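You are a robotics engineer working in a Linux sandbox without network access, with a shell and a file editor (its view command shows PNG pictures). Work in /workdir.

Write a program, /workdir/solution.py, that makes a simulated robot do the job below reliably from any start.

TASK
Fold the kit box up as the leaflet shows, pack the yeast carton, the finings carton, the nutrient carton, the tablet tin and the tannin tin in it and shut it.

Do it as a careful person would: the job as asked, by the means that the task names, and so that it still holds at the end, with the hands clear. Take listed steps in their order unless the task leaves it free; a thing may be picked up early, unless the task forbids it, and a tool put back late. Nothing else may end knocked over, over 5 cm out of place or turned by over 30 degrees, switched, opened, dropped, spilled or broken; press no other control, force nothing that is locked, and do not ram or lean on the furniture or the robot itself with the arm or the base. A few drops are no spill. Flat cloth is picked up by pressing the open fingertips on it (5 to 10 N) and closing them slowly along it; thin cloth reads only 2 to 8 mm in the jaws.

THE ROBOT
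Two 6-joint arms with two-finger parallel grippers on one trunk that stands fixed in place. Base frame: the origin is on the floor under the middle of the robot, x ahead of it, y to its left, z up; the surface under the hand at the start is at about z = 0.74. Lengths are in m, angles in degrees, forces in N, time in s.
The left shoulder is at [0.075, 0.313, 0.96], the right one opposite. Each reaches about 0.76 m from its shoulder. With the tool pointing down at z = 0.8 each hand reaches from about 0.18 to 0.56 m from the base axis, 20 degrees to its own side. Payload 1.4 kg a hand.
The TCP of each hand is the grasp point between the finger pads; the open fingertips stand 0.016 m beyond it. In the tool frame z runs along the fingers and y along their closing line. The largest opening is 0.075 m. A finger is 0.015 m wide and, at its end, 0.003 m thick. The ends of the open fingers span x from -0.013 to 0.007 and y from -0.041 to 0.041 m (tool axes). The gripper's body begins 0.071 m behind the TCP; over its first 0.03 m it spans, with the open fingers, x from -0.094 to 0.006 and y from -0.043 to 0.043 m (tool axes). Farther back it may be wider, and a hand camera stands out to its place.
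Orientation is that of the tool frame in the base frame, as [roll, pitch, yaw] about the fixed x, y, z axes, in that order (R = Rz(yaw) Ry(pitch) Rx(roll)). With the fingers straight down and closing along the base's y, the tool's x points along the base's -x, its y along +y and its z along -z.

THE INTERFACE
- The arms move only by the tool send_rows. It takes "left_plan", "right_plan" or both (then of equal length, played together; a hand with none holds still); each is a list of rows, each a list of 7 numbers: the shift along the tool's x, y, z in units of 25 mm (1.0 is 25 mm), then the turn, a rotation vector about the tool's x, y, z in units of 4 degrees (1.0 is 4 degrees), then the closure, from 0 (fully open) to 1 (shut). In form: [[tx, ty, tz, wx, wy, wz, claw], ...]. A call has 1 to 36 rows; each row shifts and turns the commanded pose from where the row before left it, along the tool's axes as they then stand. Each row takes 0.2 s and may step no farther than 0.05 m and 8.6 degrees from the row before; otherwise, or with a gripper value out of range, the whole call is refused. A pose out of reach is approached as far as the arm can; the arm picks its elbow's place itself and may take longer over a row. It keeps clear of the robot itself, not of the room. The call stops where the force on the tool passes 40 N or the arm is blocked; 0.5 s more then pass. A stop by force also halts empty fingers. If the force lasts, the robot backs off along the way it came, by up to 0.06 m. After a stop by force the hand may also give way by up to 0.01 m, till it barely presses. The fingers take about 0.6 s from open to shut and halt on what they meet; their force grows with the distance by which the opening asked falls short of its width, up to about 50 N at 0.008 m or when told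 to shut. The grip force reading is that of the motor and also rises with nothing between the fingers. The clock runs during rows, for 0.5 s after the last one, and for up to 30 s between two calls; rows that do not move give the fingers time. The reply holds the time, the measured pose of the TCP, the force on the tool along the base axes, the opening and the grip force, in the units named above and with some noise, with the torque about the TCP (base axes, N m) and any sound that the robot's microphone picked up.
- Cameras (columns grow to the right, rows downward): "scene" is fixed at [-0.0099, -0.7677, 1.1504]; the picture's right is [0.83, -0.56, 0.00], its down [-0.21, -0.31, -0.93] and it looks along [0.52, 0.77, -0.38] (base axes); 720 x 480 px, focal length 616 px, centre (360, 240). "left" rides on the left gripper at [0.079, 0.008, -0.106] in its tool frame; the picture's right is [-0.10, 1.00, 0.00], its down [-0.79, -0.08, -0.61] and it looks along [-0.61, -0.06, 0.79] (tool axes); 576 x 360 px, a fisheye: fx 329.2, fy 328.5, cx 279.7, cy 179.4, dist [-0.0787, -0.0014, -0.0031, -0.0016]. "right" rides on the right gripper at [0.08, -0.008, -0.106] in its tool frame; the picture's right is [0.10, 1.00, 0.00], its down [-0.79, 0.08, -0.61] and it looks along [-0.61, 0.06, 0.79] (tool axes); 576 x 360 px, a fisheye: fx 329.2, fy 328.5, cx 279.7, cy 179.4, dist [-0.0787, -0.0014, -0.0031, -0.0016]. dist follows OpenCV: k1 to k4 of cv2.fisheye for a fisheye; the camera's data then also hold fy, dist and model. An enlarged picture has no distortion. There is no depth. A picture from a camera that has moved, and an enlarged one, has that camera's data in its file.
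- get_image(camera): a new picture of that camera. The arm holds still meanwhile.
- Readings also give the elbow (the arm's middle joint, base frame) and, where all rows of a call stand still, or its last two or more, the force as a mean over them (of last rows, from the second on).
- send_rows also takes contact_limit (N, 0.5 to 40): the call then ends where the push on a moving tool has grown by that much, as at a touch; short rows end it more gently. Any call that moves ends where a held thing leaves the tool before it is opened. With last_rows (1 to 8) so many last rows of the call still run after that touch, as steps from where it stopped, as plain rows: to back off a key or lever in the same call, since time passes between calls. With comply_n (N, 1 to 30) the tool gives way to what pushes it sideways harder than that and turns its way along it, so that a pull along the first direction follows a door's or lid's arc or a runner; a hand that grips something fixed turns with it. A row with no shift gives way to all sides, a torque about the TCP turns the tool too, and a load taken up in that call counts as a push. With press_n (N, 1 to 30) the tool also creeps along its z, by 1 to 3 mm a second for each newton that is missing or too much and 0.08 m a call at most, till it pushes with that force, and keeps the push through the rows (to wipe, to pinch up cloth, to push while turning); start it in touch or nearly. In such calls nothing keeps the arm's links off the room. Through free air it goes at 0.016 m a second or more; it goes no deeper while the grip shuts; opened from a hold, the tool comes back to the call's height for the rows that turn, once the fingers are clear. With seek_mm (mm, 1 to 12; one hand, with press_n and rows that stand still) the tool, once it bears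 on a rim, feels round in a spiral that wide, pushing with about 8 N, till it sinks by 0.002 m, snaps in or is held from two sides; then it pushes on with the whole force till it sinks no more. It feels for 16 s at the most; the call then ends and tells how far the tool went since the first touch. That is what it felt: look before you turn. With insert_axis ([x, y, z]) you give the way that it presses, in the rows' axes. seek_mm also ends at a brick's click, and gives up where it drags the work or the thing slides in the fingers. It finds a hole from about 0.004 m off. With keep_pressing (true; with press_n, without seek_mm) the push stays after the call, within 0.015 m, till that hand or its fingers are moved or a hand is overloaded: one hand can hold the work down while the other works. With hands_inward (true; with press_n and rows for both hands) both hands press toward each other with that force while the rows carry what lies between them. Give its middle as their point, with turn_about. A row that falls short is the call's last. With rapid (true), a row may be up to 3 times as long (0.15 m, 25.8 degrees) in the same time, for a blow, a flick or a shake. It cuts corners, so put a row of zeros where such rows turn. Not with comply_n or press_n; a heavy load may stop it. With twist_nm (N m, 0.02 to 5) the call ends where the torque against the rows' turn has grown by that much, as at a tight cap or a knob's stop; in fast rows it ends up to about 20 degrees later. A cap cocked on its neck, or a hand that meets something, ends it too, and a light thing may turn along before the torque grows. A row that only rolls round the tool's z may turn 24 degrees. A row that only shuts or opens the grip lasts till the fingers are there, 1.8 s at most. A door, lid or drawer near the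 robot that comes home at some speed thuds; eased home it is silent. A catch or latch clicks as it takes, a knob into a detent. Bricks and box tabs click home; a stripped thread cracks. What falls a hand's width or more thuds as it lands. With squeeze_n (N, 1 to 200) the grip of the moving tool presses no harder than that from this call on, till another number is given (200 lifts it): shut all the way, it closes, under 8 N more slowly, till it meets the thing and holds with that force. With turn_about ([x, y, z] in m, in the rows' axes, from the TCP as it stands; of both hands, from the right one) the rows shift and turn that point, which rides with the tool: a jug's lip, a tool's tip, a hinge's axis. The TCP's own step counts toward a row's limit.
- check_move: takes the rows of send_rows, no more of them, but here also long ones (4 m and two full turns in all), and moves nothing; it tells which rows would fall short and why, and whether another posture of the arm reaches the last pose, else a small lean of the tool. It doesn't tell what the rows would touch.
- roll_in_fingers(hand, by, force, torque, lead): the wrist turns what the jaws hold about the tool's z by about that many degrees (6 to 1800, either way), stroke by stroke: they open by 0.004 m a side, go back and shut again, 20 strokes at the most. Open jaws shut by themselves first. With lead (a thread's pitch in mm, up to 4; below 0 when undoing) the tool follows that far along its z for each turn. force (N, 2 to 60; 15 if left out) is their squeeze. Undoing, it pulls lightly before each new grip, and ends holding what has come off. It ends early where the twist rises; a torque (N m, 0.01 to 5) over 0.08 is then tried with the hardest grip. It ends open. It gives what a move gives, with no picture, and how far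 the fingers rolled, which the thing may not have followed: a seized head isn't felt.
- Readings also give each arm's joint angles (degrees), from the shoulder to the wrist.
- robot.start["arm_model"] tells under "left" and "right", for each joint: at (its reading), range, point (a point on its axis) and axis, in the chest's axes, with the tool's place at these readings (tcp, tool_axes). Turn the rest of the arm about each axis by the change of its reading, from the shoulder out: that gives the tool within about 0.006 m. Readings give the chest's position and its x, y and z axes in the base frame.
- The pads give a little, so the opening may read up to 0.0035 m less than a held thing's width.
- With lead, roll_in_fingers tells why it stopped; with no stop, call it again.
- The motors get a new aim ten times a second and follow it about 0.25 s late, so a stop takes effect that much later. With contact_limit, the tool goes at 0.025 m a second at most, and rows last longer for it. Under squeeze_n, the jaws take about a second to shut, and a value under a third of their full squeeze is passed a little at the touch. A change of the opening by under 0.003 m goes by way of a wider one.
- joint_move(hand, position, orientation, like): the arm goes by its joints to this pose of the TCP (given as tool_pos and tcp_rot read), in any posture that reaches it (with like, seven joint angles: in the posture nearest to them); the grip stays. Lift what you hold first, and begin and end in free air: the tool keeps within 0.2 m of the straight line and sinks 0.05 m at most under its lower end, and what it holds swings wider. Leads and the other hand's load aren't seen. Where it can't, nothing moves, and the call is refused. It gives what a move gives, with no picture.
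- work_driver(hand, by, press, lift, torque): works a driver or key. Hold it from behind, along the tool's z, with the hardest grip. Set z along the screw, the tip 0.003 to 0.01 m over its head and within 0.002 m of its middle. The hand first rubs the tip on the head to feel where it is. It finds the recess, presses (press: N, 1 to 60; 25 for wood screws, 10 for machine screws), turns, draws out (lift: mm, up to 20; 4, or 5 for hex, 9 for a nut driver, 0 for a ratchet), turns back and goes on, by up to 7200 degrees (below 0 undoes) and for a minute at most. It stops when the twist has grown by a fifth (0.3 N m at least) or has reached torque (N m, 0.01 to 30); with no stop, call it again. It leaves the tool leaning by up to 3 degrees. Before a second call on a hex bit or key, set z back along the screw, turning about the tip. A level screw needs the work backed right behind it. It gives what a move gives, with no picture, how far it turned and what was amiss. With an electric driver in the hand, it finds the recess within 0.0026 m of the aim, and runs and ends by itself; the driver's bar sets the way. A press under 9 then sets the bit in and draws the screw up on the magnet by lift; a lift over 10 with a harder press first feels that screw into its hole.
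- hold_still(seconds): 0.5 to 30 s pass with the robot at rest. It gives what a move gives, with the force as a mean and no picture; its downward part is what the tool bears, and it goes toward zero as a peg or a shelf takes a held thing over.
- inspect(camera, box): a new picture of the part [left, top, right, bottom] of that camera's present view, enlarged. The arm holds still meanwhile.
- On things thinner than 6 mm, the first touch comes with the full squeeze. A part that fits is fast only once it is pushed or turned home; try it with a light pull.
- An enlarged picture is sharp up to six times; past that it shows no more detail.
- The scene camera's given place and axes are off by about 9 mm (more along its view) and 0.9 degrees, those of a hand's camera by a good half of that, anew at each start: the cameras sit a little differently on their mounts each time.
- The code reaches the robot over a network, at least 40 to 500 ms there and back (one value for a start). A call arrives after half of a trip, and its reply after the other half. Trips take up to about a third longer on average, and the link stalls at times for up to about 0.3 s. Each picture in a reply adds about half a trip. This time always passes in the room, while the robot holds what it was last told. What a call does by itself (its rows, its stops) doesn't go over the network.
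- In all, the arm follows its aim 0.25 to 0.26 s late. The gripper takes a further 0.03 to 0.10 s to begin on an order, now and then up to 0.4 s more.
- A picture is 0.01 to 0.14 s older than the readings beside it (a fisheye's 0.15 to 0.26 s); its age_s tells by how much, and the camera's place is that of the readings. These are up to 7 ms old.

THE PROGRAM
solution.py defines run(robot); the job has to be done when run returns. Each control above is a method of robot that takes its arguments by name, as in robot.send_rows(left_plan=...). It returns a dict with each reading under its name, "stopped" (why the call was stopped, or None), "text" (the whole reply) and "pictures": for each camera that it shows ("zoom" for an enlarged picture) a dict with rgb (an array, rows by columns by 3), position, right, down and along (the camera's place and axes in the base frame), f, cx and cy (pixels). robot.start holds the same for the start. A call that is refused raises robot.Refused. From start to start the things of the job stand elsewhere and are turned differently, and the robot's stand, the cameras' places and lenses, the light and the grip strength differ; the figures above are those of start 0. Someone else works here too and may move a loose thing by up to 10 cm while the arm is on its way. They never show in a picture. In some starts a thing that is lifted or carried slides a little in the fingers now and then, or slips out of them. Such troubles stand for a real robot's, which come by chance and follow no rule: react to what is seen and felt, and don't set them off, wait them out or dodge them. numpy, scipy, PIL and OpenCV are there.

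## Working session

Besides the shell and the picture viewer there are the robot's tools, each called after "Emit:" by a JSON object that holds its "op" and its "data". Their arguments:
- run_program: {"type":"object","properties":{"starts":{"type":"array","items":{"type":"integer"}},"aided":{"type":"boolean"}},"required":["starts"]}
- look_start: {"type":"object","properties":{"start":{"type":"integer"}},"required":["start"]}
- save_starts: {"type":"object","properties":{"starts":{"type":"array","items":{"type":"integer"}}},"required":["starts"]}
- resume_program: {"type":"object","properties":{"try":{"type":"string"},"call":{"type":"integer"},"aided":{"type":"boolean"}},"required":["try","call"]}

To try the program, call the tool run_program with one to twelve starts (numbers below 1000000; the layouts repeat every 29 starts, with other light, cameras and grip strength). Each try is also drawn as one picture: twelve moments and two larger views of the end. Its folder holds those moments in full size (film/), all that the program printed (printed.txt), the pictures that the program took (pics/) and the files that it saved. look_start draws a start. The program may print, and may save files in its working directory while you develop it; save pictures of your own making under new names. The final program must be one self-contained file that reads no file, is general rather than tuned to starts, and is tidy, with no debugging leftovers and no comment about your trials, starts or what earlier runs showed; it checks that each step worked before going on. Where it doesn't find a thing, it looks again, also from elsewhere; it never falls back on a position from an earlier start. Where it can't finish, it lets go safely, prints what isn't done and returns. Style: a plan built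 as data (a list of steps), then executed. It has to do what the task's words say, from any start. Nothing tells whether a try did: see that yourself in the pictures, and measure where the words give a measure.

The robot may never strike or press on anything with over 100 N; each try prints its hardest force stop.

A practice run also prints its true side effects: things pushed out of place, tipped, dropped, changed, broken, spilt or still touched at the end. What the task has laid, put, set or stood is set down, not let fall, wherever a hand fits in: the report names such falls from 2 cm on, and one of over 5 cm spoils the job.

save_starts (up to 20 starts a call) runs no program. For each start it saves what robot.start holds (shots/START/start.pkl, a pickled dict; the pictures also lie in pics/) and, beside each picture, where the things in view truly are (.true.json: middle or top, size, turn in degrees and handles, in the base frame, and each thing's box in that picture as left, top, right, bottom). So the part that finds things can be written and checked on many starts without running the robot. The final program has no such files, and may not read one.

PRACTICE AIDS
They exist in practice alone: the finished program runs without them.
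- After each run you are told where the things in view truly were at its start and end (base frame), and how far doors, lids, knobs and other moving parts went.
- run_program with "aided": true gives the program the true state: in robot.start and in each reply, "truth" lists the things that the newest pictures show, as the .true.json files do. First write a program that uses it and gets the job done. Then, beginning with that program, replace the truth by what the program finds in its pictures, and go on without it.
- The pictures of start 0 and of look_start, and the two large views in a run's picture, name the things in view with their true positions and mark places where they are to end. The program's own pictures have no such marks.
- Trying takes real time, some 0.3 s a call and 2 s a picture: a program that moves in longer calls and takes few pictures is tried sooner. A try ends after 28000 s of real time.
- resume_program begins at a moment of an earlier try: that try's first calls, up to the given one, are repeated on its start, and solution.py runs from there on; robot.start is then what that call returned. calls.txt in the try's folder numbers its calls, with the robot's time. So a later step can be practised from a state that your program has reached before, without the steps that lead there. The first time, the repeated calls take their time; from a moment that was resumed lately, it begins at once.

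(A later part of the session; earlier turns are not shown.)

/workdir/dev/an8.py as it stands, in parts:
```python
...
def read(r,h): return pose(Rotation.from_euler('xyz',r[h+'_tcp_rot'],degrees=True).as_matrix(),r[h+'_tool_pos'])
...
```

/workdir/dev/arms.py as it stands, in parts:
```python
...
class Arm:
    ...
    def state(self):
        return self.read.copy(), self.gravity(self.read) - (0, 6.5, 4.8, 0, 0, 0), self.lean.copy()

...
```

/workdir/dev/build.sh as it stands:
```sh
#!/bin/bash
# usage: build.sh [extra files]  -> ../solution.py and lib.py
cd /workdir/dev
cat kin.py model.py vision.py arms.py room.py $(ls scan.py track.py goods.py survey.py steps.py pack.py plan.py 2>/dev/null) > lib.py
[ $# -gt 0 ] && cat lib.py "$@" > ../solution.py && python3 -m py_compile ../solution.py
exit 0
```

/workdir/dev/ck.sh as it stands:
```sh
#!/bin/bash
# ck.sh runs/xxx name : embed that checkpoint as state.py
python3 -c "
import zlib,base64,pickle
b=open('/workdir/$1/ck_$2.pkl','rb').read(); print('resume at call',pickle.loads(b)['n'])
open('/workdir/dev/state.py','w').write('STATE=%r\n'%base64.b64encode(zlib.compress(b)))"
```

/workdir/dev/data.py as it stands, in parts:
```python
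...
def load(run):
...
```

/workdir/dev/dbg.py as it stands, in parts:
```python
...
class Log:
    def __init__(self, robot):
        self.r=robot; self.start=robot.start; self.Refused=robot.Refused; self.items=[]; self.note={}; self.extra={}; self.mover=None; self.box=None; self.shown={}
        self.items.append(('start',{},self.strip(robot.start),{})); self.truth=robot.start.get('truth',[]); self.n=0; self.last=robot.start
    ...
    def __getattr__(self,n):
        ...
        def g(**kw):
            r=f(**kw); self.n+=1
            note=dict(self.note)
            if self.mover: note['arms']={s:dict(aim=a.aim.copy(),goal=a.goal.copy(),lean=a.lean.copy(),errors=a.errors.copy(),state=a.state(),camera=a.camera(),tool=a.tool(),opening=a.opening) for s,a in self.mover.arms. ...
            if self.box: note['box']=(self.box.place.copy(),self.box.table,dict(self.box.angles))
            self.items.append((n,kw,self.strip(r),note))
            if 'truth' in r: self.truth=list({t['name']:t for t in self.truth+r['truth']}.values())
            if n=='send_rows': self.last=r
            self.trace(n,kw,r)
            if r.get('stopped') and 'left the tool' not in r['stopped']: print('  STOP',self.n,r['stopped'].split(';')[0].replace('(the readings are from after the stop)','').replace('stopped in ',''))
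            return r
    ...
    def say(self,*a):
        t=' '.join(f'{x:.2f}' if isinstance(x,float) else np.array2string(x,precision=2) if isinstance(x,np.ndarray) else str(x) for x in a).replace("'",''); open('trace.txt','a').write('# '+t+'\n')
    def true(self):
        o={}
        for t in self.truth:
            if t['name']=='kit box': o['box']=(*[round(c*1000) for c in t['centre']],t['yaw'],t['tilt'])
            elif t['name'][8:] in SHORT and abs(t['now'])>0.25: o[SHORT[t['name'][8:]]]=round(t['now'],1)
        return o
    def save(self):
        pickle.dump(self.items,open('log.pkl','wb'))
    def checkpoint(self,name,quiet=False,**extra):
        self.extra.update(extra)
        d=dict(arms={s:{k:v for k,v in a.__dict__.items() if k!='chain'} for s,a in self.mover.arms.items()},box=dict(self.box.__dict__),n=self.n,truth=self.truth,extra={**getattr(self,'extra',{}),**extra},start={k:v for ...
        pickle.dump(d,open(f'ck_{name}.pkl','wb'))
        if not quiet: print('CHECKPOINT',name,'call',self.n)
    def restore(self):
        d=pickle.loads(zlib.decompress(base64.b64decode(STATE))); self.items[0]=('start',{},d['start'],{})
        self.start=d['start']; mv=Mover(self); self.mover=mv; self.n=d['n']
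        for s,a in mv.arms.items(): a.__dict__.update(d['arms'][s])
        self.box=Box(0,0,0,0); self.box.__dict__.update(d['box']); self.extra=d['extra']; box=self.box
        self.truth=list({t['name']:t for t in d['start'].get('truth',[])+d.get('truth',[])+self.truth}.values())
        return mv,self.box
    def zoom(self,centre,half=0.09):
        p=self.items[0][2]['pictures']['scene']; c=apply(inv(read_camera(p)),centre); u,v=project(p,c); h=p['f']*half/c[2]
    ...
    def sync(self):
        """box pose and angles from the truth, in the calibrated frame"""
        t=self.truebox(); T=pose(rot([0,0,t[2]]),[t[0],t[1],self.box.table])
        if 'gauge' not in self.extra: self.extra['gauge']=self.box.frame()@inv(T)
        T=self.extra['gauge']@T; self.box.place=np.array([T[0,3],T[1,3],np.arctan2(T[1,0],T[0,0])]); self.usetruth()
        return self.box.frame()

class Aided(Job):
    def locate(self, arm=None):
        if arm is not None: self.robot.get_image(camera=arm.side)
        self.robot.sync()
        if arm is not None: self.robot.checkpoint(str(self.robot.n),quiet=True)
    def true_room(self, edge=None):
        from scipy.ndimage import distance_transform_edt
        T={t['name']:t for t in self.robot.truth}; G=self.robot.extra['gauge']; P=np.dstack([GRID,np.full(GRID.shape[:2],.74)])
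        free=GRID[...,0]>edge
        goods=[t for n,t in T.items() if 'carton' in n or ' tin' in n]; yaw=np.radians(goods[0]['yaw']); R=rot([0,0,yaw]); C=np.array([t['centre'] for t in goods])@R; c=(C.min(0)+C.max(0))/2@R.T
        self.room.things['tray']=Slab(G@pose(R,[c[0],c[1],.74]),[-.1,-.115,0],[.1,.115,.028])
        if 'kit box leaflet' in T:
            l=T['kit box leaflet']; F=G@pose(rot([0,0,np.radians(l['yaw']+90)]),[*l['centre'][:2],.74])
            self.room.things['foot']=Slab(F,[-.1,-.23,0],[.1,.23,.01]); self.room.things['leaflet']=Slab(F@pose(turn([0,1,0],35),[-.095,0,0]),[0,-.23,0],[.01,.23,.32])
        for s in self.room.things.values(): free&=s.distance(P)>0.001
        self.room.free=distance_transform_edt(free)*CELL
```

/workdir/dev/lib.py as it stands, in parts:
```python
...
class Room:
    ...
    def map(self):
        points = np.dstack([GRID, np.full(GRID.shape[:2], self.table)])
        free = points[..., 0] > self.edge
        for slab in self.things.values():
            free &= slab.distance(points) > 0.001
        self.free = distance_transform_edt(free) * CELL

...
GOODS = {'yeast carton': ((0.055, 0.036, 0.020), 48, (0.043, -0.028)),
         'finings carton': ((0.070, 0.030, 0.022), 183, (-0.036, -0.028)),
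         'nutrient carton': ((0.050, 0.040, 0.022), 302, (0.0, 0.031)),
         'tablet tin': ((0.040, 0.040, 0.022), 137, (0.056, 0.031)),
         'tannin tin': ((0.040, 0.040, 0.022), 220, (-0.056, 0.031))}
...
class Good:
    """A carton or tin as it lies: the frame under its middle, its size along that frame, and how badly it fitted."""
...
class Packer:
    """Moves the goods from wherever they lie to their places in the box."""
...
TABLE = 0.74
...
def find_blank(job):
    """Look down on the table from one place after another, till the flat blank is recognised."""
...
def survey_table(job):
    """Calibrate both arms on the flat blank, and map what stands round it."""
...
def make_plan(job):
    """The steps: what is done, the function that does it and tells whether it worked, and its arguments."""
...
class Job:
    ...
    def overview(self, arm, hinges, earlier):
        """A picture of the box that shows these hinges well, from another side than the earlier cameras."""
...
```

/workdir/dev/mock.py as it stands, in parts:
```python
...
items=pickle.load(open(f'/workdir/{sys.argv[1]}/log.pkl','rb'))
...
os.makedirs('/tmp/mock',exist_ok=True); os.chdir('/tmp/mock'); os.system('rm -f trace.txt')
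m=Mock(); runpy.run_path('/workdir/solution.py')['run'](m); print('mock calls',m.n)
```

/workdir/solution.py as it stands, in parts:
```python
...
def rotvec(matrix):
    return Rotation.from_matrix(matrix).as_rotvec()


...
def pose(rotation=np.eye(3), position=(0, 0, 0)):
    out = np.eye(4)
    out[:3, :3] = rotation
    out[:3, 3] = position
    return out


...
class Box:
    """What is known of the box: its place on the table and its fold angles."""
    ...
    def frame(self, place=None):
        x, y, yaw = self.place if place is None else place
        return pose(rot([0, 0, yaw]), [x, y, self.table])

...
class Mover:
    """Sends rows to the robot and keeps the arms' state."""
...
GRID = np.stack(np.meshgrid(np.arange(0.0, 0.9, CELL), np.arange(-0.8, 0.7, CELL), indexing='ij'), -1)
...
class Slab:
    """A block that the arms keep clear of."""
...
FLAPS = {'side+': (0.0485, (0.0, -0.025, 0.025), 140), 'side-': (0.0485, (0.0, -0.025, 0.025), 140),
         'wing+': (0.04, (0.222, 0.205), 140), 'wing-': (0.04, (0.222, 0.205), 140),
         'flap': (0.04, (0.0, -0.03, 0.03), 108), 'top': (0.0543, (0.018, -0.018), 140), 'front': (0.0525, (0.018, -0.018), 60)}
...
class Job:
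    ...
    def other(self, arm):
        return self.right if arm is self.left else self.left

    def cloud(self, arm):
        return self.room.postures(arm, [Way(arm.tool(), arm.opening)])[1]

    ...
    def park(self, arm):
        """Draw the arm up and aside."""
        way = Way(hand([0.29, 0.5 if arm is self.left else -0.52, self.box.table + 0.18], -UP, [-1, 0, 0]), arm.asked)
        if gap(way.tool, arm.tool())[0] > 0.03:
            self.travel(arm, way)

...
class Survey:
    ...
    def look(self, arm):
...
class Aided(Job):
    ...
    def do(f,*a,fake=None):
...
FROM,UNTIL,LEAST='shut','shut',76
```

```bash
cd /workdir/dev
python3 - <<'E'
s=open('dbg.py').read()
s=s.replace("self.box=None; self.shown={}","self.box=None; self.shown={}; self.job=None; self.locates=[]; self.npics=0; self.t0=time.time()")
s=s.replace("            r=f(**kw); self.n+=1\n","            r=f(**kw); self.n+=1; self.npics+=len(r.get('pictures',{}))\n")
s=s.replace("        pickle.dump(self.items,open('log.pkl','wb'))","        pickle.dump(self.items,open('log.pkl','wb')); pickle.dump(self.locates,open('locates.pkl','wb'))")
s=s.replace("        pickle.dump(d,open(f'ck_{name}.pkl','wb'))","""        if self.job and self.job.room.table: r=self.job.room; d['room']=dict(table=r.table,edge=r.edge,things={k:(v.frame,v.low,v.high) for k,v in r.things.items()})
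        pickle.dump(d,open(f'ck_{name}.pkl','wb'))""")
s=s.replace("        return mv,self.box\n","        self.roomstate=d.get('room')\n        return mv,self.box\n")
a=s.index("class Aided(Job):"); b=s.index("    def true_room")
s=s[:a]+'''class Aided(Job):
    def locate(self, arm, expected={}):
        r=self.robot; rec=dict(before=(self.box.place.copy(),dict(self.box.angles)),expected=dict(expected),table=self.box.table,views=[],caller=sys._getframe(1).f_code.co_name); self.box.angles.update(expected); cams=[]
        for k in range(2):
            p,c=self.overview(arm,list(expected),cams); cams.append(c)
            rec['views'].append(dict(n=r.n,pic=r.npics,side=arm.side,camera=c,lens=arm.lens,card=arm.card,blockers=self.cloud(self.other(arm))[0],opening=arm.opening))
        r.sync(); rec['true']=(self.box.place.copy(),dict(self.box.angles),r.true()['box'][-1]); r.locates.append(rec)
        r.checkpoint(str(r.n),quiet=True)
'''+s[b:]
s=s.replace("        free=GRID[...,0]>edge\n","        free=GRID[...,0]>edge; self.room.edge=edge; self.room.table=self.box.table\n").replace("self.room.things['foot']","self.room.things['leaflet foot']")
open('dbg.py','w').write(s)
E
cat > exp30.py <<'E'
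def run(robot):
    import traceback
    robot=Log(robot); mock=robot.r.__class__.__name__=='Mock'; out=[]
    try:
        if FROM is None:
            mv=Mover(robot); box=Box(.4,-.2,0,TABLE); robot.mover,robot.box=mv,box; job=robot.job=JOB(robot,mv,box)
            ok=find_blank(job); print('blank',ok,robot.n,box.place[:2]*1000,round(np.degrees(box.place[2])),robot.true().get('box'))
            if not ok or not survey_table(job): print('NO SURVEY'); return
            if robot.truth: robot.sync()
            r=job.room; print('room',robot.n,'edge',round(r.edge,3),[(np.round(r.things[n].frame[:2,3],2),round(np.degrees(rotvec(r.things[n].frame[:3,:3])[2]))) for n in ('tray','leaflet foot')])
            robot.checkpoint('cal',quiet=True)
        else:
            mv,box=robot.restore(); job=robot.job=JOB(robot,mv,box)
            if robot.roomstate: d=robot.roomstate; job.room.table,job.room.edge=d['table'],d['edge']; job.room.things={k:Slab(*v) for k,v in d['things'].items()}; job.room.map()
            else: job.true_room(.19)
            if robot.truth and JOB is Aided: robot.sync()
        for k,(what,do,*args) in list(enumerate(make_plan(job)))[FROM or 0:UNTIL]:
            robot.say('STEP',k,what,*args); ok=do(*args); out.append(f'{k}:{robot.n}'); robot.say(robot.true())
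            if not ok and not mock: print('FAILED',k,what,args,robot.true()); break
            robot.checkpoint(f's{k}',quiet=True)
        for arm in job.arms: job.park(arm)
    except Exception: print(traceback.format_exc()[-900:])
    finally:
        print(*out); print('real',round(time.time()-robot.t0),'cpu',round(time.process_time()),'clock',robot.last.get('clock')); robot.save()
E
cat > t10.py <<'E'
import re,sys
s=open('exp30.py').read()
open('/tmp/e.py','w').write(s+"JOB,FROM,UNTIL=Aided,0,None\n")
E
python3 t10.py; ./ck.sh runs/027_start12 cal; ./build.sh dbg.py state.py /tmp/e.py
sed -i 's/^m=Mock();/m=Mock();/' mock.py
cat > /tmp/fake.py <<'E'
def _loc(self,arm,expected={}):
    self.box.angles.update(expected); self.overview(arm,list(expected),[self.overview(arm,list(expected),[])[1]])
    for k,v in expected.items():
        if k in FLAPS: self.box.angles[k]=v+5
Aided.locate=_loc
def _find(self,name):
    self.look(self.job.left,self.tray.frame[:3,3],.27)
    if name not in self.goods: self.goods[name]=Good(name,self.tray.frame@pose(position=[0,.04,.003]),GOODS[name][0],0)
    return self.goods[name]
Packer.find=_find
_fg=find_good
def find_good(name,p,c,card,f): return None
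E
cat /tmp/fake.py >> ../solution.py; time python3 mock.py runs/027_start12 60; grep '^#' /tmp/mock/trace.txt | cut -c1-150 | grep -v "{" | head -70
```

```text
resume at call 60
0:109 1:143 2:194 3:205 4:221 5:237 6:253 7:270 8:320 9:335 10:394 11:410 12:427 13:488 14:548 15:600 16:649 17:694 18:722 19:750 20:778 21:806 22:849
real 76 cpu 76 clock 122.2
mock calls 646
# STEP 0 raise the near side wall side+ 60
# side+ (right, 0.025, 1) 42 [0.09]
# side+ (right, 0.025, 1) 42 [0.09]
# side+ (right, 0.025, 1) 42 [0.09]
# STEP 1 break the far side walls crease side-
# arrange [0.08] [0.12] [  0. -30.   0.] 10.00
# tip left 0.13 [0.15] [0.12]
# STEP 2 fold the far side wall up side- 76
# side- (right, 0.0, -1) 49 [0.15]
# side- (right, 0.0, -1) 49 [0.15]
# side- (right, 0.025, -1) 42 [0.09]
# STEP 3 fold the near side wall up side+ 76
# arrange [0.08] [0.08] [0. 0. 0.] 0.00
# side+ (right, 0.025, 1) 42 [0.08]
# STEP 4 turn an ear in front ear+ 62
# front ear+ left 0.12 (False, 1, (0, 55), np.float64(-20.0)) [-0. 55.  5.]
# STEP 5 turn an ear in front ear- 62
# front ear- left 0.15 (False, 1, (0, 90), np.float64(-20.0)) [-0. 25.  5.]
# STEP 6 turn an ear in back ear- 62
# back ear- right 0.15 (False, 1, (0, 90), np.float64(0.0)) [ -0. -55.   5.]
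# STEP 7 turn an ear in back ear+ 62
# back ear+ right 0.15 (False, -1, (0, 90), np.float64(20.0)) [ -0. -55.   5.]
# STEP 8 crease the front walls top top 66
# top (right, 0.018, 1) 49 [0.14]
# top (right, 0.018, 1) 49 [0.14]
# top (right, 0.018, 1) 49 [0.14]
# STEP 9 lift the front wall front 15
# front (right, 0.018, 1) 49 [0.14]
# STEP 10 roll the front wall over and lock its tabs
# front 0.15 0.00 1
#    goal 48 est 91.52 r 47.26 push 4.35
#    goal 62 est 59.69 r 30.11 push 4.12
#    goal 74 est 74.94 r 29.98 push 4.22
#    goal 85 est 103.10 r 35.19 push 5.00
#    goal 85 est 74.40 r 26.17 push 3.94
#    goal 85 est 96.59 r 37.77 push 5.00
#    goal 85 est 90.98 r 34.81 push 5.00
#    goal 85 est 52.21 r 21.53 push 1.72
#    goal 85 est 59.87 r 18.38 push -0.79
#    goal 85 est 70.32 r 12.42 push -2.26
#    goal 85 est 98.82 r 2.76 push -0.88
#    goal 85 est 74.16 r 11.24 push -1.96
#    goal 85 est 689.48 r 15.06 push 5.00
# ridge [0.07] -0.13 0.02
# ridge [0.08] -0.16 0.02
# ridge [0.06] -0.09 0.02
# STEP 11 press a back ear home back ear- 82
# back ear- right 0.08 (True, 1, (45, 45), np.float64(0.0)) [-0. 25.  5.]
# STEP 12 press a back ear home back ear+ 82
# back ear+ right 0.08 (True, -1, (45, 45), np.float64(20.0)) [-0. 25.  5.]
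# STEP 13 fold a lids wing in wing+ 88
# wing+ (right, 0.222, 1) 42 [0.1]
# wing+ (right, 0.222, 1) 42 [0.1]
# wing+ (right, 0.222, 1) 42 [0.1]
# wing+ (right, 0.222, 1) 42 [0.1]
# STEP 14 fold a lids wing in wing- 88
# wing- (right, 0.222, 1) 49 [0.15]
# wing- (right, 0.222, 1) 49 [0.15]
# wing- (right, 0.222, 1) 49 [0.15]
# wing- (right, 0.222, 1) 42 [0.1]
# STEP 15 fold the tuck flap in flap 50
# flap (right, 0.03, 1) 49 [0.14]
# flap (right, 0.03, 1) 49 [0.14]
# flap (right, 0.03, 1) 49 [0.14]
# STEP 16 raise the back wall and the lid
# arrange [0.02] [0.08] [-20.  30.   0.] -10.00
# push [0.08] 0.00 90 0
# push [0.15] 0.00 90 0
# STEP 17 pack the yeast carton yeast carton
# arrange [0.01] [0.04] [-20.   0.   0.] 0.00
real	1m16.355s
user	1m15.559s
sys	0m0.946s
```

```bash
cd /workdir/dev; cat > mk.sh <<'E'
#!/bin/bash
# mk.sh JOB FROM UNTIL [state]
cd /workdir/dev; (cat exp30.py; echo "JOB,FROM,UNTIL=$1,$2,$3") > /tmp/e.py
if [ "$2" = None ]; then ./build.sh dbg.py /tmp/e.py; else ./build.sh dbg.py state.py /tmp/e.py; fi
E
chmod +x mk.sh; ./mk.sh Aided None None
```

```text
(no output)
```

Emit:
{"op": "run_program", "data": {"starts": [0,6,7], "aided": true}}

```text
start 0: the program ran to its end; ended at 808 s after 325 calls; force stops 0; side effects: none; picture: runs/072_start0/film.png
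truly, at the start (base frame, m): kit box middle [0.34, -0.196, 0.741], turned 10.0 degrees; yeast carton middle [0.448, 0.194, 0.754], turned 77.0 degrees; kit box inside top [0.339, -0.195, 0.743], turned 10.0 degrees; finings carton middle [0.528, 0.218, 0.755], turned 77.0 degrees; nutrient carton middle [0.588, 0.16, 0.755], turned 77.0 degrees; tablet tin middle [0.47, 0.285, 0.755], turned 77.0 degrees; tannin tin middle [0.61, 0.251, 0.755], turned 77.0 degrees; kit box back wall middle [0.322, -0.092, 0.741], turned to -0.0 degrees (shut 90.0, open 0.0); kit box lid middle [0.305, 0.008, 0.741], turned to 0.0 degrees (shut 90.0, open 0.0); kit box left back ear middle [0.198, -0.113, 0.741], turned to 0.0 degrees (shut 90.0, open 0.0); kit box right back ear middle [0.446, -0.071, 0.741], turned to 0.0 degrees (shut 90.0, open 0.0); kit box left side middle [0.215, -0.218, 0.741], turned to 0.0 degrees (shut 90.0, open 0.0); kit box left lid wing middle [0.19, -0.009, 0.741], turned to 0.0 degrees (shut 90.0, open 0.0); kit box right side middle [0.464, -0.175, 0.741], turned to 0.0 degrees (shut 90.0, open 0.0); kit box right lid wing middle [0.418, 0.031, 0.741], turned to 0.0 degrees (shut 90.0, open 0.0); kit box front wall middle [0.358, -0.301, 0.741], turned to -0.0 degrees (shut 90.0, open 0.0)
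truly, at the end (base frame, m): kit box middle [0.383, -0.251, 0.741], turned 43.0 degrees; yeast carton middle [0.454, 0.208, 0.754], turned 73.0 degrees; kit box inside top [0.382, -0.25, 0.743], turned 43.0 degrees; finings carton middle [0.535, 0.228, 0.755], turned 73.0 degrees; nutrient carton middle [0.592, 0.167, 0.755], turned 73.0 degrees; tablet tin middle [0.481, 0.298, 0.755], turned 73.0 degrees; tannin tin middle [0.619, 0.257, 0.755], turned 73.0 degrees; kit box left front ear middle [0.378, -0.403, 0.765], turned to -0.9 degrees (shut 90.0, open 0.0); kit box left side middle [0.305, -0.324, 0.766], turned to 77.7 degrees (shut 90.0, open 0.0); kit box wall top middle [0.475, -0.349, 0.742], turned to -0.2 degrees (shut 90.0, open 0.0); kit box inner wall middle [0.494, -0.369, 0.742], turned to -0.4 degrees (shut 90.0, open 0.0); kit box front wall middle [0.456, -0.329, 0.742], turned to 0.4 degrees (shut 90.0, open 0.0); kit box left back ear middle [0.233, -0.246, 0.765], turned to -0.1 degrees (shut 90.0, open 0.0); kit box back wall middle [0.311, -0.173, 0.742], turned to 0.1 degrees (shut 90.0, open 0.0); goods tray middle [0.535, 0.228, 0.746], turned 73.0 degrees; kit box left lid wing middle [0.155, -0.176, 0.748], turned to -5.3 degrees (shut 90.0, open 0.0)
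truly, parts that move: kit box back wall turns from 90 (shut) to 0 (open) degrees: -0 at the start, -9.4 to 1.4 on the way, 0.1 at the end; kit box lid turns from 90 (shut) to 0 (open) degrees: 0 at the start, -0.1 to 5.8 on the way, 5.8 at the end; kit box left back ear turns from 90 (shut) to 0 (open) degrees: 0 at the start, -6.2 to 0.5 on the way, -0.1 at the end; kit box right back ear turns from 90 (shut) to 0 (open) degrees: 0 at the start, 0 to 20 on the way, 6.6 at the end; kit box left side turns from 90 (shut) to 0 (open) degrees: 0 at the start, 0 to 138.9 on the way, 77.7 at the end; kit box left lid wing turns from 90 (shut) to 0 (open) degrees: 0 at the start, -5.3 to 0 on the way, -5.3 at the end; kit box right side turns from 90 (shut) to 0 (open) degrees: 0 at the start, -23.5 to 10.3 on the way, 1.5 at the end; kit box right lid wing turns from 90 (shut) to 0 (open) degrees: 0 at the start, 0 to 4.6 on the way, 4.6 at the end
blank True 3 [ 336. -188.] 12 (340, -196, 741, 10.0, 0)
room 57 edge 0.15 [(array([0.5, 0.2]), -10), (array([ 0.5, -0.2]), -11)]
  STOP 79 row 2 (right hand): the arm was blocked (arm near the robot's body)
refused it found no way there; nothing moved
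FAILED 1 break the far side wall's crease ['side+'] {'box': (383, -251, 741, 43.0, 0), 'lid': 5.8, 'back ear+': 6.6, 'side-': 77.7, 'side+': 1.5, 'wing+': 4.6, 'front': 0.4, 'front ear-': -0.9, 'inner': -0.4, 'front ear+': 1.0}
0:249 1:322
real 875 cpu 202 clock 807.7

start 6: the program ran to its end; ended at 900 s after 431 calls; force stops 3, the hardest at 47 N; side effects: none; picture: runs/072_start6/film.png
truly, at the start (base frame, m): kit box middle [0.301, -0.288, 0.741], turned 172.0 degrees; yeast carton middle [0.479, 0.107, 0.754], turned 161.0 degrees; kit box inside top [0.301, -0.289, 0.743], turned 172.0 degrees; finings carton middle [0.462, 0.189, 0.755], turned 161.0 degrees; nutrient carton middle [0.525, 0.243, 0.755], turned 161.0 degrees; tablet tin middle [0.39, 0.137, 0.755], turned 161.0 degrees; tannin tin middle [0.436, 0.274, 0.755], turned 161.0 degrees; kit box inner wall middle [0.324, -0.128, 0.741], turned to -0.0 degrees (shut 90.0, open 0.0); kit box wall top middle [0.32, -0.155, 0.741], turned to -0.0 degrees (shut 90.0, open 0.0); kit box front wall middle [0.316, -0.182, 0.741], turned to -0.0 degrees (shut 90.0, open 0.0); kit box right front ear middle [0.192, -0.164, 0.741], turned to -0.0 degrees (shut 90.0, open 0.0); kit box left front ear middle [0.441, -0.199, 0.741], turned to -0.0 degrees (shut 90.0, open 0.0); kit box right side middle [0.177, -0.27, 0.741], turned to 0.0 degrees (shut 90.0, open 0.0); kit box left side middle [0.426, -0.305, 0.741], turned to 0.0 degrees (shut 90.0, open 0.0); kit box back wall middle [0.287, -0.393, 0.741], turned to -0.0 degrees (shut 90.0, open 0.0); kit box right back ear middle [0.162, -0.375, 0.741], turned to 0.0 degrees (shut 90.0, open 0.0)
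truly, at the end (base frame, m): kit box middle [0.328, -0.23, 0.742], turned -169.0 degrees; yeast carton middle [0.479, 0.107, 0.754], turned 161.0 degrees; kit box inside top [0.329, -0.232, 0.743], turned -169.0 degrees; finings carton middle [0.462, 0.189, 0.755], turned 161.0 degrees; nutrient carton middle [0.525, 0.243, 0.755], turned 161.0 degrees; tablet tin middle [0.39, 0.137, 0.755], turned 161.0 degrees; tannin tin middle [0.436, 0.274, 0.755], turned 161.0 degrees; kit box right lid wing middle [0.256, -0.459, 0.742], turned to 0.3 degrees (shut 90.0, open 0.0); kit box lid flap middle [0.388, -0.528, 0.742], turned to 0.0 degrees (shut 90.0, open 0.0); kit box lid middle [0.369, -0.433, 0.741], turned to 0.1 degrees (shut 90.0, open 0.0); kit box right back ear middle [0.267, -0.332, 0.77], turned to 69.5 degrees (shut 90.0, open 0.0); kit box back wall middle [0.349, -0.334, 0.742], turned to -0.1 degrees (shut 90.0, open 0.0); kit box left lid wing middle [0.483, -0.414, 0.742], turned to 1.1 degrees (shut 90.0, open 0.0); kit box left back ear middle [0.424, -0.297, 0.771], turned to 76.3 degrees (shut 90.0, open 0.0); kit box right side middle [0.224, -0.251, 0.766], turned to 79.8 degrees (shut 90.0, open 0.0); kit box left side middle [0.433, -0.209, 0.766], turned to 78.3 degrees (shut 90.0, open 0.0)
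truly, parts that move: kit box inner wall turns from 90 (shut) to 0 (open) degrees: -0 at the start, -0 to 130.7 on the way, 67.3 at the end; kit box wall top turns from 90 (shut) to 0 (open) degrees: -0 at the start, -0 to 27.2 on the way, 10.8 at the end; kit box front wall turns from 90 (shut) to 0 (open) degrees: -0 at the start, -2.4 to 93.8 on the way, 17 at the end; kit box right front ear turns from 90 (shut) to 0 (open) degrees: -0 at the start, -7.9 to 143.9 on the way, 74.9 at the end; kit box left front ear turns from 90 (shut) to 0 (open) degrees: -0 at the start, -8.2 to 129.8 on the way, 66.9 at the end; kit box right side turns from 90 (shut) to 0 (open) degrees: 0 at the start, 0 to 140 on the way, 79.8 at the end; kit box left side turns from 90 (shut) to 0 (open) degrees: 0 at the start, -0.1 to 140.3 on the way, 78.3 at the end; kit box back wall turns from 90 (shut) to 0 (open) degrees: -0 at the start, -0.1 to 1.9 on the way, -0.1 at the end
blank True 3 [ 306. -272.] 172 (301, -288, 741, 172.0, 0)
room 57 edge 0.135 [(array([0.4, 0.1]), 70), (array([ 0.5, -0.3]), -3)]
  STOP 100 row 1 (right hand): the force on the tool passed its limit at 40 N 
  STOP 101 row 4 (right hand): the force on the tool passed its limit at 40 N 
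  STOP 155 row 9 (right hand): the force on the tool passed its limit at 47 N 
FAILED 10 roll the front wall over and lock its tabs [] {'box': (328, -230, 742, -169.0, 0), 'inner': 67.3, 'top': 10.8, 'front': 17.0, 'front ear+': 74.9, 'front ear-': 66.9, 'side+': 79.8, 'side-': 78.3, 'back ear+': 69.5, 'back ear-': 76.3, 'wing+': 0.3, 'wing-': 1.1}
0:127 1:163 2:196 3:196 4:210 5:226 6:241 7:256 8:319 9:337 10:430
real 837 cpu 48 clock 900.1

start 7: the program ran to its end; ended at 595 s after 223 calls; force stops 0; side effects: none; picture: runs/072_start7/film.png
truly, at the start (base frame, m): kit box middle [0.476, -0.212, 0.741], turned -174.0 degrees; yeast carton middle [0.537, 0.094, 0.754], turned 130.0 degrees; kit box inside top [0.476, -0.213, 0.743], turned -174.0 degrees; finings carton middle [0.566, 0.172, 0.755], turned 130.0 degrees; nutrient carton middle [0.648, 0.185, 0.755], turned 130.0 degrees; tablet tin middle [0.477, 0.166, 0.755], turned 130.0 degrees; tannin tin middle [0.588, 0.258, 0.755], turned 130.0 degrees; kit box right front ear middle [0.339, -0.118, 0.741], turned to -0.0 degrees (shut 90.0, open 0.0); kit box wall top middle [0.461, -0.078, 0.741], turned to -0.0 degrees (shut 90.0, open 0.0); kit box inner wall middle [0.458, -0.051, 0.741], turned to -0.0 degrees (shut 90.0, open 0.0); kit box front wall middle [0.464, -0.106, 0.741], turned to -0.0 degrees (shut 90.0, open 0.0); kit box right side middle [0.35, -0.225, 0.741], turned to 0.0 degrees (shut 90.0, open 0.0); kit box right back ear middle [0.362, -0.33, 0.741], turned to 0.0 degrees (shut 90.0, open 0.0); kit box left front ear middle [0.589, -0.091, 0.741], turned to -0.0 degrees (shut 90.0, open 0.0); kit box back wall middle [0.487, -0.317, 0.741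], turned to -0.0 degrees (shut 90.0, open 0.0); kit box left side middle [0.601, -0.198, 0.741], turned to 0.0 degrees (shut 90.0, open 0.0)
truly, at the end (base frame, m): kit box middle [0.396, -0.127, 0.742], turned -150.0 degrees; yeast carton middle [0.537, 0.094, 0.754], turned 130.0 degrees; kit box inside top [0.397, -0.128, 0.743], turned -150.0 degrees; finings carton middle [0.566, 0.172, 0.755], turned 130.0 degrees; nutrient carton middle [0.648, 0.185, 0.755], turned 130.0 degrees; tablet tin middle [0.477, 0.166, 0.755], turned 130.0 degrees; tannin tin middle [0.588, 0.258, 0.755], turned 130.0 degrees; kit box right lid wing middle [0.401, -0.367, 0.742], turned to 0.4 degrees (shut 90.0, open 0.0); kit box right back ear middle [0.342, -0.28, 0.752], turned to -0.1 degrees (shut 90.0, open 0.0); kit box lid flap middle [0.548, -0.39, 0.742], turned to 0.0 degrees (shut 90.0, open 0.0); kit box lid middle [0.5, -0.307, 0.742], turned to -0.0 degrees (shut 90.0, open 0.0); kit box right side middle [0.289, -0.189, 0.752], turned to 24.6 degrees (shut 90.0, open 0.0); kit box back wall middle [0.449, -0.219, 0.742], turned to 0.0 degrees (shut 90.0, open 0.0); kit box left lid wing middle [0.602, -0.252, 0.742], turned to 0.0 degrees (shut 90.0, open 0.0)
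truly, parts that move: kit box right front ear turns from 90 (shut) to 0 (open) degrees: -0 at the start, -0 to -0 on the way, 0 at the end; kit box wall top turns from 90 (shut) to 0 (open) degrees: -0 at the start, -0 to -0 on the way, -0 at the end; kit box inner wall turns from 90 (shut) to 0 (open) degrees: -0 at the start, -0 to -0 on the way, -0 at the end; kit box front wall turns from 90 (shut) to 0 (open) degrees: -0 at the start, -0 to 0.4 on the way, 0.1 at the end; kit box right side turns from 90 (shut) to 0 (open) degrees: 0 at the start, 0 to 125.5 on the way, 24.6 at the end; kit box right back ear turns from 90 (shut) to 0 (open) degrees: 0 at the start, -1.2 to 0.1 on the way, -0.1 at the end; kit box left front ear turns from 90 (shut) to 0 (open) degrees: -0 at the start, -0 to 0.3 on the way, 0.3 at the end; kit box back wall turns from 90 (shut) to 0 (open) degrees: -0 at the start, -0.1 to 0.1 on the way, 0 at the end
blank True 3 [ 480. -212.] 184 (476, -212, 741, -174.0, 0)
room 57 edge 0.24 [(array([0.6, 0.2]), -50), (array([ 0.7, -0.3]), -7)]
FAILED 1 break the far side wall's crease ['side-'] {'box': (396, -127, 742, -150.0, 0), 'side+': 24.6, 'front ear-': 0.3, 'wing+': 0.4, 'back ear-': 0.4}
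0:119 1:221
real 560 cpu 81 clock 594.9
```

```bash
cd /workdir/dev; cat tr.sh; grep -v -e ' view ' -e ' travel' -e ' trim' ../runs/072_start7/trace.txt | awk 'NR>55' | cut -c1-135 | sed -n 1,150p
```

```text
#!/bin/bash
# tr.sh run from to : compact trace
d=$(ls -d /workdir/runs/$1* | head -1)
awk -v a=${2:-0} -v b=${3:-99999} '{ if ($1!="#") n=$1+0; if (n>=a && n<=b && ($0 ~ /STOP|=|\[/ || ($2!="travel" && $2!="trim" && $2!="locate"))) print }' $d/trace.txt | sed 's/ stroke//; s/-0\([,)]\)/0\1/g; s/,74[0-9],/,/' | cut -c1-${4:-150}
56 look get_image
# scatter [0.78 0.69 0.72 0.43 0.64 0.6  0.72 0.74 0.76 1.45 1.03 0.79]
# STEP 0 raise the near side wall side+ 60
# arrange [0.04] [0.09] [-40. -30.   0.] -10.00
60 drag R(-37,-5,7) m(3,-5,-2) z(1,-1) F(-2,0,0) o70.1 g0
61 drag R(-38,-5,3) m(2,-5,-0) z(0,-1) F(-1,-1,8) o70.0 g0
62 drag R(-37,3,3) m(-7,-4,0) z(-1,-1) F(-5,-2,6) o69.7 g0 box=445,-241,741,-174,0
63 let_up R(-40,1,72) m(-3,-2,-1) z(-2,-1) F(0,-1,-1) o70.2 g0
# side+ (right, 0.0, 1) 35 [0.05]
70 stroke R(129,0,8) m(1,0,-1) z(-2,0) F(0,0,1) o65.4 g0
73 stroke R(127,-1,3) m(-2,-1,2) z(-3,-0) F(-1,-1,15) o65.0 g0
74 stroke R(127,-1,3) m(-0,-1,0) z(-3,-0) F(-2,-1,22) o64.5 g0
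75 squeeze R(120,-1,2) m(-1,-1,-1) z(-2,-0) F(5,-0,21) o52.5 g17 box=442,-241,741,-174,0
76 stroke R(121,-1,2) m(-2,-1,-1) z(-2,-0) F(4,-1,21) o52.5 g17
77 stroke R(121,-1,2) m(-1,-1,-1) z(-2,-0) F(4,-1,21) o52.5 g17
78 stroke R(116,-2,17) m(-1,-2,-4) z(35,-0) F(6,1,10) o40.8 g0 box=444,-241,741,-174,0 side+=5
79 stroke R(120,-1,9) m(0,-2,-0) z(14,-0) F(-1,1,5) o41.9 g0
80 stroke R(126,-1,54) m(-1,-0,2) z(0,-0) F(-2,-0,-1) o64.7 g0 box=447,-242,741,-174,0
# arrange [0.05] [0.05] [0. 0. 0.] 0.00
# side+ (right, 0.0, 1) 35 [0.05]
87 stroke R(130,0,6) m(2,0,-2) z(-3,0) F(0,1,1) o66.0 g0
90 stroke R(129,-1,2) m(1,-1,1) z(-3,-0) F(-1,0,16) o65.6 g0
91 stroke R(132,-0,1) m(2,-0,-1) z(-2,-0) F(-2,-1,24) o65.5 g0
92 squeeze R(122,-1,2) m(1,-1,-1) z(-3,0) F(5,-1,18) o49.4 g16 box=444,-242,741,-174,0
93 stroke R(123,-1,2) m(0,-1,-1) z(-3,0) F(4,-1,18) o49.5 g16
94 stroke R(123,-1,2) m(0,-1,-1) z(-3,0) F(4,-1,19) o49.2 g16
95 stroke R(120,-0,19) m(2,-0,-1) z(35,1) F(6,2,12) o43.8 g12 side+=43
96 stroke R(126,0,10) m(2,-0,1) z(12,-0) F(-1,0,6) o43.0 g6 side+=20
97 stroke R(132,1,53) m(0,0,1) z(-0,-0) F(-2,-0,-1) o67.8 g0 box=446,-242,741,-174,0 side+=17
# arrange [0.05] [0.05] [0. 0. 0.] 0.00
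# side+ (right, 0.0, 1) 35 [0.05]
104 stroke R(129,0,7) m(0,0,-1) z(-3,0) F(0,-0,2) o64.8 g0
105 stroke R(128,-1,3) m(0,-1,2) z(-3,-0) F(-1,-0,16) o64.5 g0
106 stroke R(131,-1,2) m(2,-1,-1) z(-2,-0) F(-3,1,22) o64.4 g0
107 squeeze R(122,-0,2) m(-0,-1,-1) z(-2,0) F(5,-1,20) o46.2 g15 box=444,-242,741,-174,0
108 stroke R(118,2,19) m(-2,-0,-1) z(35,1) F(5,2,12) o41.3 g13 box=447,-242,741,-175,0 side+=56
109 squeeze R(117,1,25) m(3,-0,9) z(37,1) F(3,0,11) o32.4 g13 box=449,-242,741,-175,0 side+=64
110 squeeze R(114,1,30) m(4,-0,17) z(38,1) F(2,-1,14) o23.9 g18 side+=72
111 squeeze R(111,1,33) m(5,-0,22) z(38,1) F(0,-1,17) o19.1 g26 side+=79
112 squeeze R(98,1,36) m(-5,-0,27) z(37,1) F(-1,-1,19) o9.8 g22 side+=98
113 squeeze R(85,1,22) m(-10,1,15) z(35,1) F(-2,-2,15) o2.3 g29 box=445,-242,741,-174,0 side+=126
114 stroke R(100,3,27) m(15,3,23) z(-3,2) F(5,-2,28) o2.3 g29 side+=88
115 stroke R(110,3,52) m(-2,0,-1) z(0,-0) F(-0,-1,-1) o26.4 g0 box=452,-240,742,-175,0 side+=68
# {box: (452, -240, 742, -175.0, 0), front: 0.3, side+: 68.2}
# STEP 1 break the far side walls crease side-
# arrange [-0.17] [0.08] [-20.  90.   0.] 20.00
122 take_wall R(110,-1,23) m(-0,-1,1) z(-22,0) F(0,0,1) o30.2 g0
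123 squeeze R(107,-1,23) m(-3,-1,1) z(-23,0) F(-0,1,2) o2.4 g20
124 slide R(107,-1,24) m(0,-0,-1) z(-22,0) F(-1,0,-1) o2.4 g20 box=430,-152,742,-155,0
125 leave_wal R(105,-3,22) m(-1,-2,0) z(-22,-0) F(-0,-0,1) o30.4 g0
126 leave_wal R(121,-2,69) m(-4,-1,1) z(-22,-0) F(-0,-0,-2) o30.4 g0
# tip left -0.01 [-0.01] [0.12]
133 hold_down R(-134,3,2) m(1,3,-3) z(-22,-32) F(-0,0,19) o0.0 g0
135 reseat joint_move
136 take_wall L(97,-39,28) m(-13,-4,5) z(-21,29) F(-2,-3,4) o29.9 g0 side+=45
139 reseat joint_move
140 squeeze L(113,-33,21) m(3,2,-1) z(-18,31) F(-1,2,-0) o0.1 g12 side+=50
141 tip_blank L(115,-35,25) m(81,0,-141) z(-18,31) F(-1,1,-2) o0.1 g12
142 reseat joint_move
143 tip_blank L(102,-31,26) m(14,4,-71) z(-16,30) F(-1,-1,0) o0.1 g11
144 reseat joint_move
145 let_up R(-119,21,65) m(1,0,-2) z(-22,-33) F(-1,-0,-1) o0.0 g0
146 tip_blank L(118,-33,22) m(8,2,-0) z(-19,31) F(-0,-0,3) o0.1 g12 side+=38
147 leave_wal L(107,-31,24) m(5,3,1) z(-18,32) F(-1,-1,4) o30.0 g0 box=422,-151,742,-153,0 side+=26
148 leave_wal L(118,-55,59) m(8,-2,-4) z(-18,31) F(-0,2,-1) o30.0 g0 box=412,-148,742,-153,0 side+=47
# arrange [0.1] [0.15] [ 0. 30.  0.] 20.00
157 drag R(-40,-0,8) m(0,-0,-1) z(0,0) F(-0,0,1) o70.3 g0
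158 drag R(-41,-0,4) m(-1,-0,1) z(-0,0) F(0,0,10) o70.4 g0
159 drag R(-53,-11,4) m(-3,5,1) z(-0,1) F(3,3,7) o70.2 g0 box=402,-126,741,-152,0
160 let_up R(-53,-9,76) m(-0,2,2) z(-0,1) F(1,-0,-2) o70.3 g0
# tip right 0.12 [0.14] [0.1]
167 hold_down L(-130,-2,0) m(5,-2,-5) z(1,24) F(0,-2,15) o0.0 g0
170 take_wall R(117,31,25) m(1,-4,7) z(-36,-32) F(2,-2,2) o29.8 g0 side+=10
173 squeeze R(115,37,15) m(-2,2,-3) z(-36,-29) F(1,1,3) o0.1 g11 side+=17
174 tip_blank R(43,38,167) m(2,3,-1) z(3,-29) F(2,-1,-0) o0.1 g10 side+=27
175 tip_blank R(92,40,94) m(-5,5,-1) z(-19,-29) F(-2,0,-1) o0.1 g10
176 let_up L(-130,-16,64) m(-0,0,-5) z(1,24) F(-1,2,-0) o0.0 g0
177 tip_blank R(119,35,15) m(-1,2,-3) z(-36,-29) F(-0,0,2) o0.1 g11 box=405,-124,742,-151,0 side+=16
178 leave_wal R(110,35,21) m(-5,2,3) z(-39,-29) F(1,1,8) o29.6 g0 box=398,-125,742,-150,0 side+=4
179 leave_wal R(141,60,48) m(-1,3,-2) z(-37,-28) F(-1,-1,-2) o29.9 g0 box=396,-127,742,-150,0 side+=25
# arrange [-0.24] [0.15] [20.  0.  0.] 20.00
188 drag R(-46,0,11) m(-6,0,2) z(-1,0) F(-1,-0,1) o69.9 g0
189 drag R(-41,0,4) m(-1,0,1) z(-0,0) F(-1,0,10) o69.8 g0
190 drag R(-54,-3,4) m(0,1,1) z(0,0) F(4,0,6) o69.6 g0
191 let_up R(-53,-2,70) m(1,1,-4) z(0,0) F(1,0,-1) o69.5 g0
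# tip right -0.24 [0.14] [-0.24]
199 hold_down L(-132,-2,1) m(3,-2,-4) z(0,24) F(-0,-1,15) o0.0 g0
202 reseat joint_move
203 take_wall R(120,33,79) m(-2,-1,68) z(-52,-30) F(0,-1,0) o29.6 g0
204 reseat joint_move
205 squeeze R(120,34,79) m(-2,-1,68) z(-52,-30) F(-0,0,1) o12.7 g0
206 reseat joint_move
207 tip_blank R(125,30,74) m(76,-6,-94) z(-53,-30) F(-1,0,1) o0.1 g0
208 reseat joint_move
209 tip_blank R(104,34,91) m(0,-1,0) z(-37,-30) F(-1,-1,1) o0.1 g0
210 let_up L(-132,-17,66) m(0,-0,-3) z(1,24) F(-2,3,-0) o0.0 g0
211 tip_blank R(119,33,50) m(-3,-1,39) z(-45,-30) F(-0,0,1) o0.1 g0
212 reseat joint_move
213 leave_wal R(119,33,49) m(-3,-1,38) z(-45,-30) F(0,-2,1) o30.1 g0
214 reseat joint_move
215 leave_wal R(120,36,45) m(-42,-23,16) z(-46,-29) F(-0,-2,1) o30.1 g0
216 reseat joint_move
# {box: (396, -127, 742, -150.0, 0), side+: 24.6, front ear-: 0.3, wing+: 0.4, back ear-: 0.4}
```

```bash
cd /workdir/dev; cat > why.py <<'E'
import pickle,sys,glob,re
for d in sorted(glob.glob(f'/workdir/runs/{sys.argv[1]}*')):
    items=pickle.load(open(d+'/log.pkl','rb')); last=-9
    for k,it in enumerate(items):
        t=it[2].get('text','')
        for l in t.split('\n'):
            if 'out of reach' in l:
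                if k-last>3: print(d[-8:],k,l[:230], it[2]['left_joint angles'] if 'left' in l else it[2]['right_joint angles'])
                last=k
E
python3 why.py 072; grep '^#' ../runs/072_start0/trace.txt | cut -c1-100 | uniq -c | sed -n 3,70p
```

```text
2_start0 70 right hand out of reach, approached as far as the arm can: row 7 (row 7: the arm would meet the robot's body; short by 0.006 m and 0.0 degrees) [9.3, 2.9, 0.0, 160.1, 14.0, 90.6, 90.1]
2_start0 100 right hand out of reach, approached as far as the arm can: row 3 (row 3: the arm would meet the robot's body; short by 0.005 m and 1.0 degrees) [10.6, 6.0, 0.0, 160.7, 9.8, 90.2, 92.3]
2_start0 128 right hand out of reach, approached as far as the arm can: row 5 (row 5: the arm would meet the robot's body; short by 0.006 m and 1.0 degrees) [18.8, 7.7, 0.0, 158.6, 10.7, 90.6, 100.9]
2_start0 142 right hand out of reach, approached as far as the arm can: row 4 (row 4: the arm would meet the robot's body; short by 0.004 m and 2.0 degrees) [35.3, -20.9, 0.0, 147.3, 41.5, 96.6, 25.9]
2_start0 159 right hand out of reach, approached as far as the arm can: row 5 (row 5: the arm would meet the robot's body; short by 0.004 m and 1.0 degrees) [11.5, 7.2, 0.0, 159.0, 11.7, 90.6, 93.0]
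2_start0 171 right hand out of reach, approached as far as the arm can: row 4 (row 4: the arm would meet the robot's body; short by 0.004 m and 2.0 degrees) [32.9, -18.9, 0.0, 146.2, 41.1, 95.3, 24.1]
2_start0 189 right hand out of reach, approached as far as the arm can: row 6 (row 6: the arm would meet the robot's body; short by 0.009 m and 2.0 degrees) [20.7, 8.9, 0.0, 157.1, 11.2, 90.8, 103.2]
2_start0 217 right hand out of reach, approached as far as the arm can: row 6 (row 6: the arm would meet the robot's body; short by 0.006 m and 1.0 degrees) [22.2, 9.7, 0.0, 156.0, 11.1, 91.2, 106.3]
2_start0 236 right hand out of reach, approached as far as the arm can: row 1 (row 1: the arm would meet the robot's body; short by 0.008 m and 1.0 degrees) [21.9, 10.6, 0.0, 155.0, 11.7, 91.3, 106.8]
2_start6 70 right hand out of reach, approached as far as the arm can: row 4 (row 4: the arm would meet the robot's body; short by 0.005 m and 0.0 degrees) [34.4, 4.9, 0.0, 150.1, 22.2, 90.3, -43.1]
2_start7 134 left hand out of reach, approached as far as the arm can: row 22 (row 22: the arm would meet the other arm; short by 0.016 m and 1.0 degrees) [59.4, 43.1, 0.0, 84.2, 23.4, 106.9, -11.4]
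2_start7 138 left hand out of reach, approached as far as the arm can: row 1 (row 1: the arm would meet the other arm; short by 0.027 m and 3.0 degrees) [69.6, 50.6, 0.0, 84.2, 12.3, 111.0, -8.4]
2_start7 201 right hand out of reach, approached as far as the arm can: row 7 (row 7: the arm would meet the robot's body; short by 0.003 m and 0.0 degrees) [-25.8, 30.8, 0.0, 149.4, -5.0, 20.4, 19.2]
2_start7 211 right hand out of reach, approached as far as the arm can: row 4 (row 4: the arm would meet the robot's body; short by 0.003 m and 1.0 degrees) [-23.0, 33.4, 0.0, 146.9, -3.6, 29.0, 24.2]
      1 # scatter [0.77 0.98 0.75 1.1  1.36 0.82 1.59 0.91 0.83 1.27 0.72 0.74]
      1 # STEP 0 raise the near side wall side- 60
      1 # arrange [-0.11] [0.15] [40.  0.  0.] -30.00
      1 # side- (right, -0.025, 1) 49 [0.]
      1 # arrange [0.] [0.14] [20.  0.  0.] -20.00
      1 # side- (right, -0.025, 1) 49 [0.01]
      1 # arrange [0.02] [0.15] [20.  0.  0.] -30.00
      1 # side- (right, 0.0, 1) 49 [0.03]
      1 # arrange [0.05] [0.15] [20.  0.  0.] -30.00
      1 # side- (right, -0.025, 1) 49 [0.05]
      1 # arrange [0.07] [0.15] [20.  0.  0.] -30.00
      1 # side- (right, 0.0, 1) 49 [0.08]
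      1 # arrange [0.1] [0.15] [20.  0.  0.] -30.00
      1 # side- (right, 0.0, 1) 49 [0.1]
      1 # arrange [0.11] [0.11] [0. 0. 0.] 0.00
      1 # side- (right, 0.0, 1) 49 [0.11]
      1 # {box: (366, -178, 741, 4.0, 0), back ear-: -1.1, side-: 77.7, side+: 0.3, front ear-: -1.0, front 
      1 # STEP 1 break the far side walls crease side+
      1 # arrange [0.03] [0.12] [ 20. -60.   0.] 40.00
      1 # tip right 0.13 [0.14] [0.12]
      1 # arrange [0.12] [0.12] [0. 0. 0.] 0.00
      1 # tip right 0.13 [0.14] [0.12]
      1 # arrange [0.12] [0.12] [0. 0. 0.] 0.00
      1 # tip right 0.13 [0.14] [0.12]
      1 # {box: (383, -251, 741, 43.0, 0), lid: 5.8, back ear+: 6.6, side-: 77.7, side+: 1.5, wing+: 4.6, fr
```

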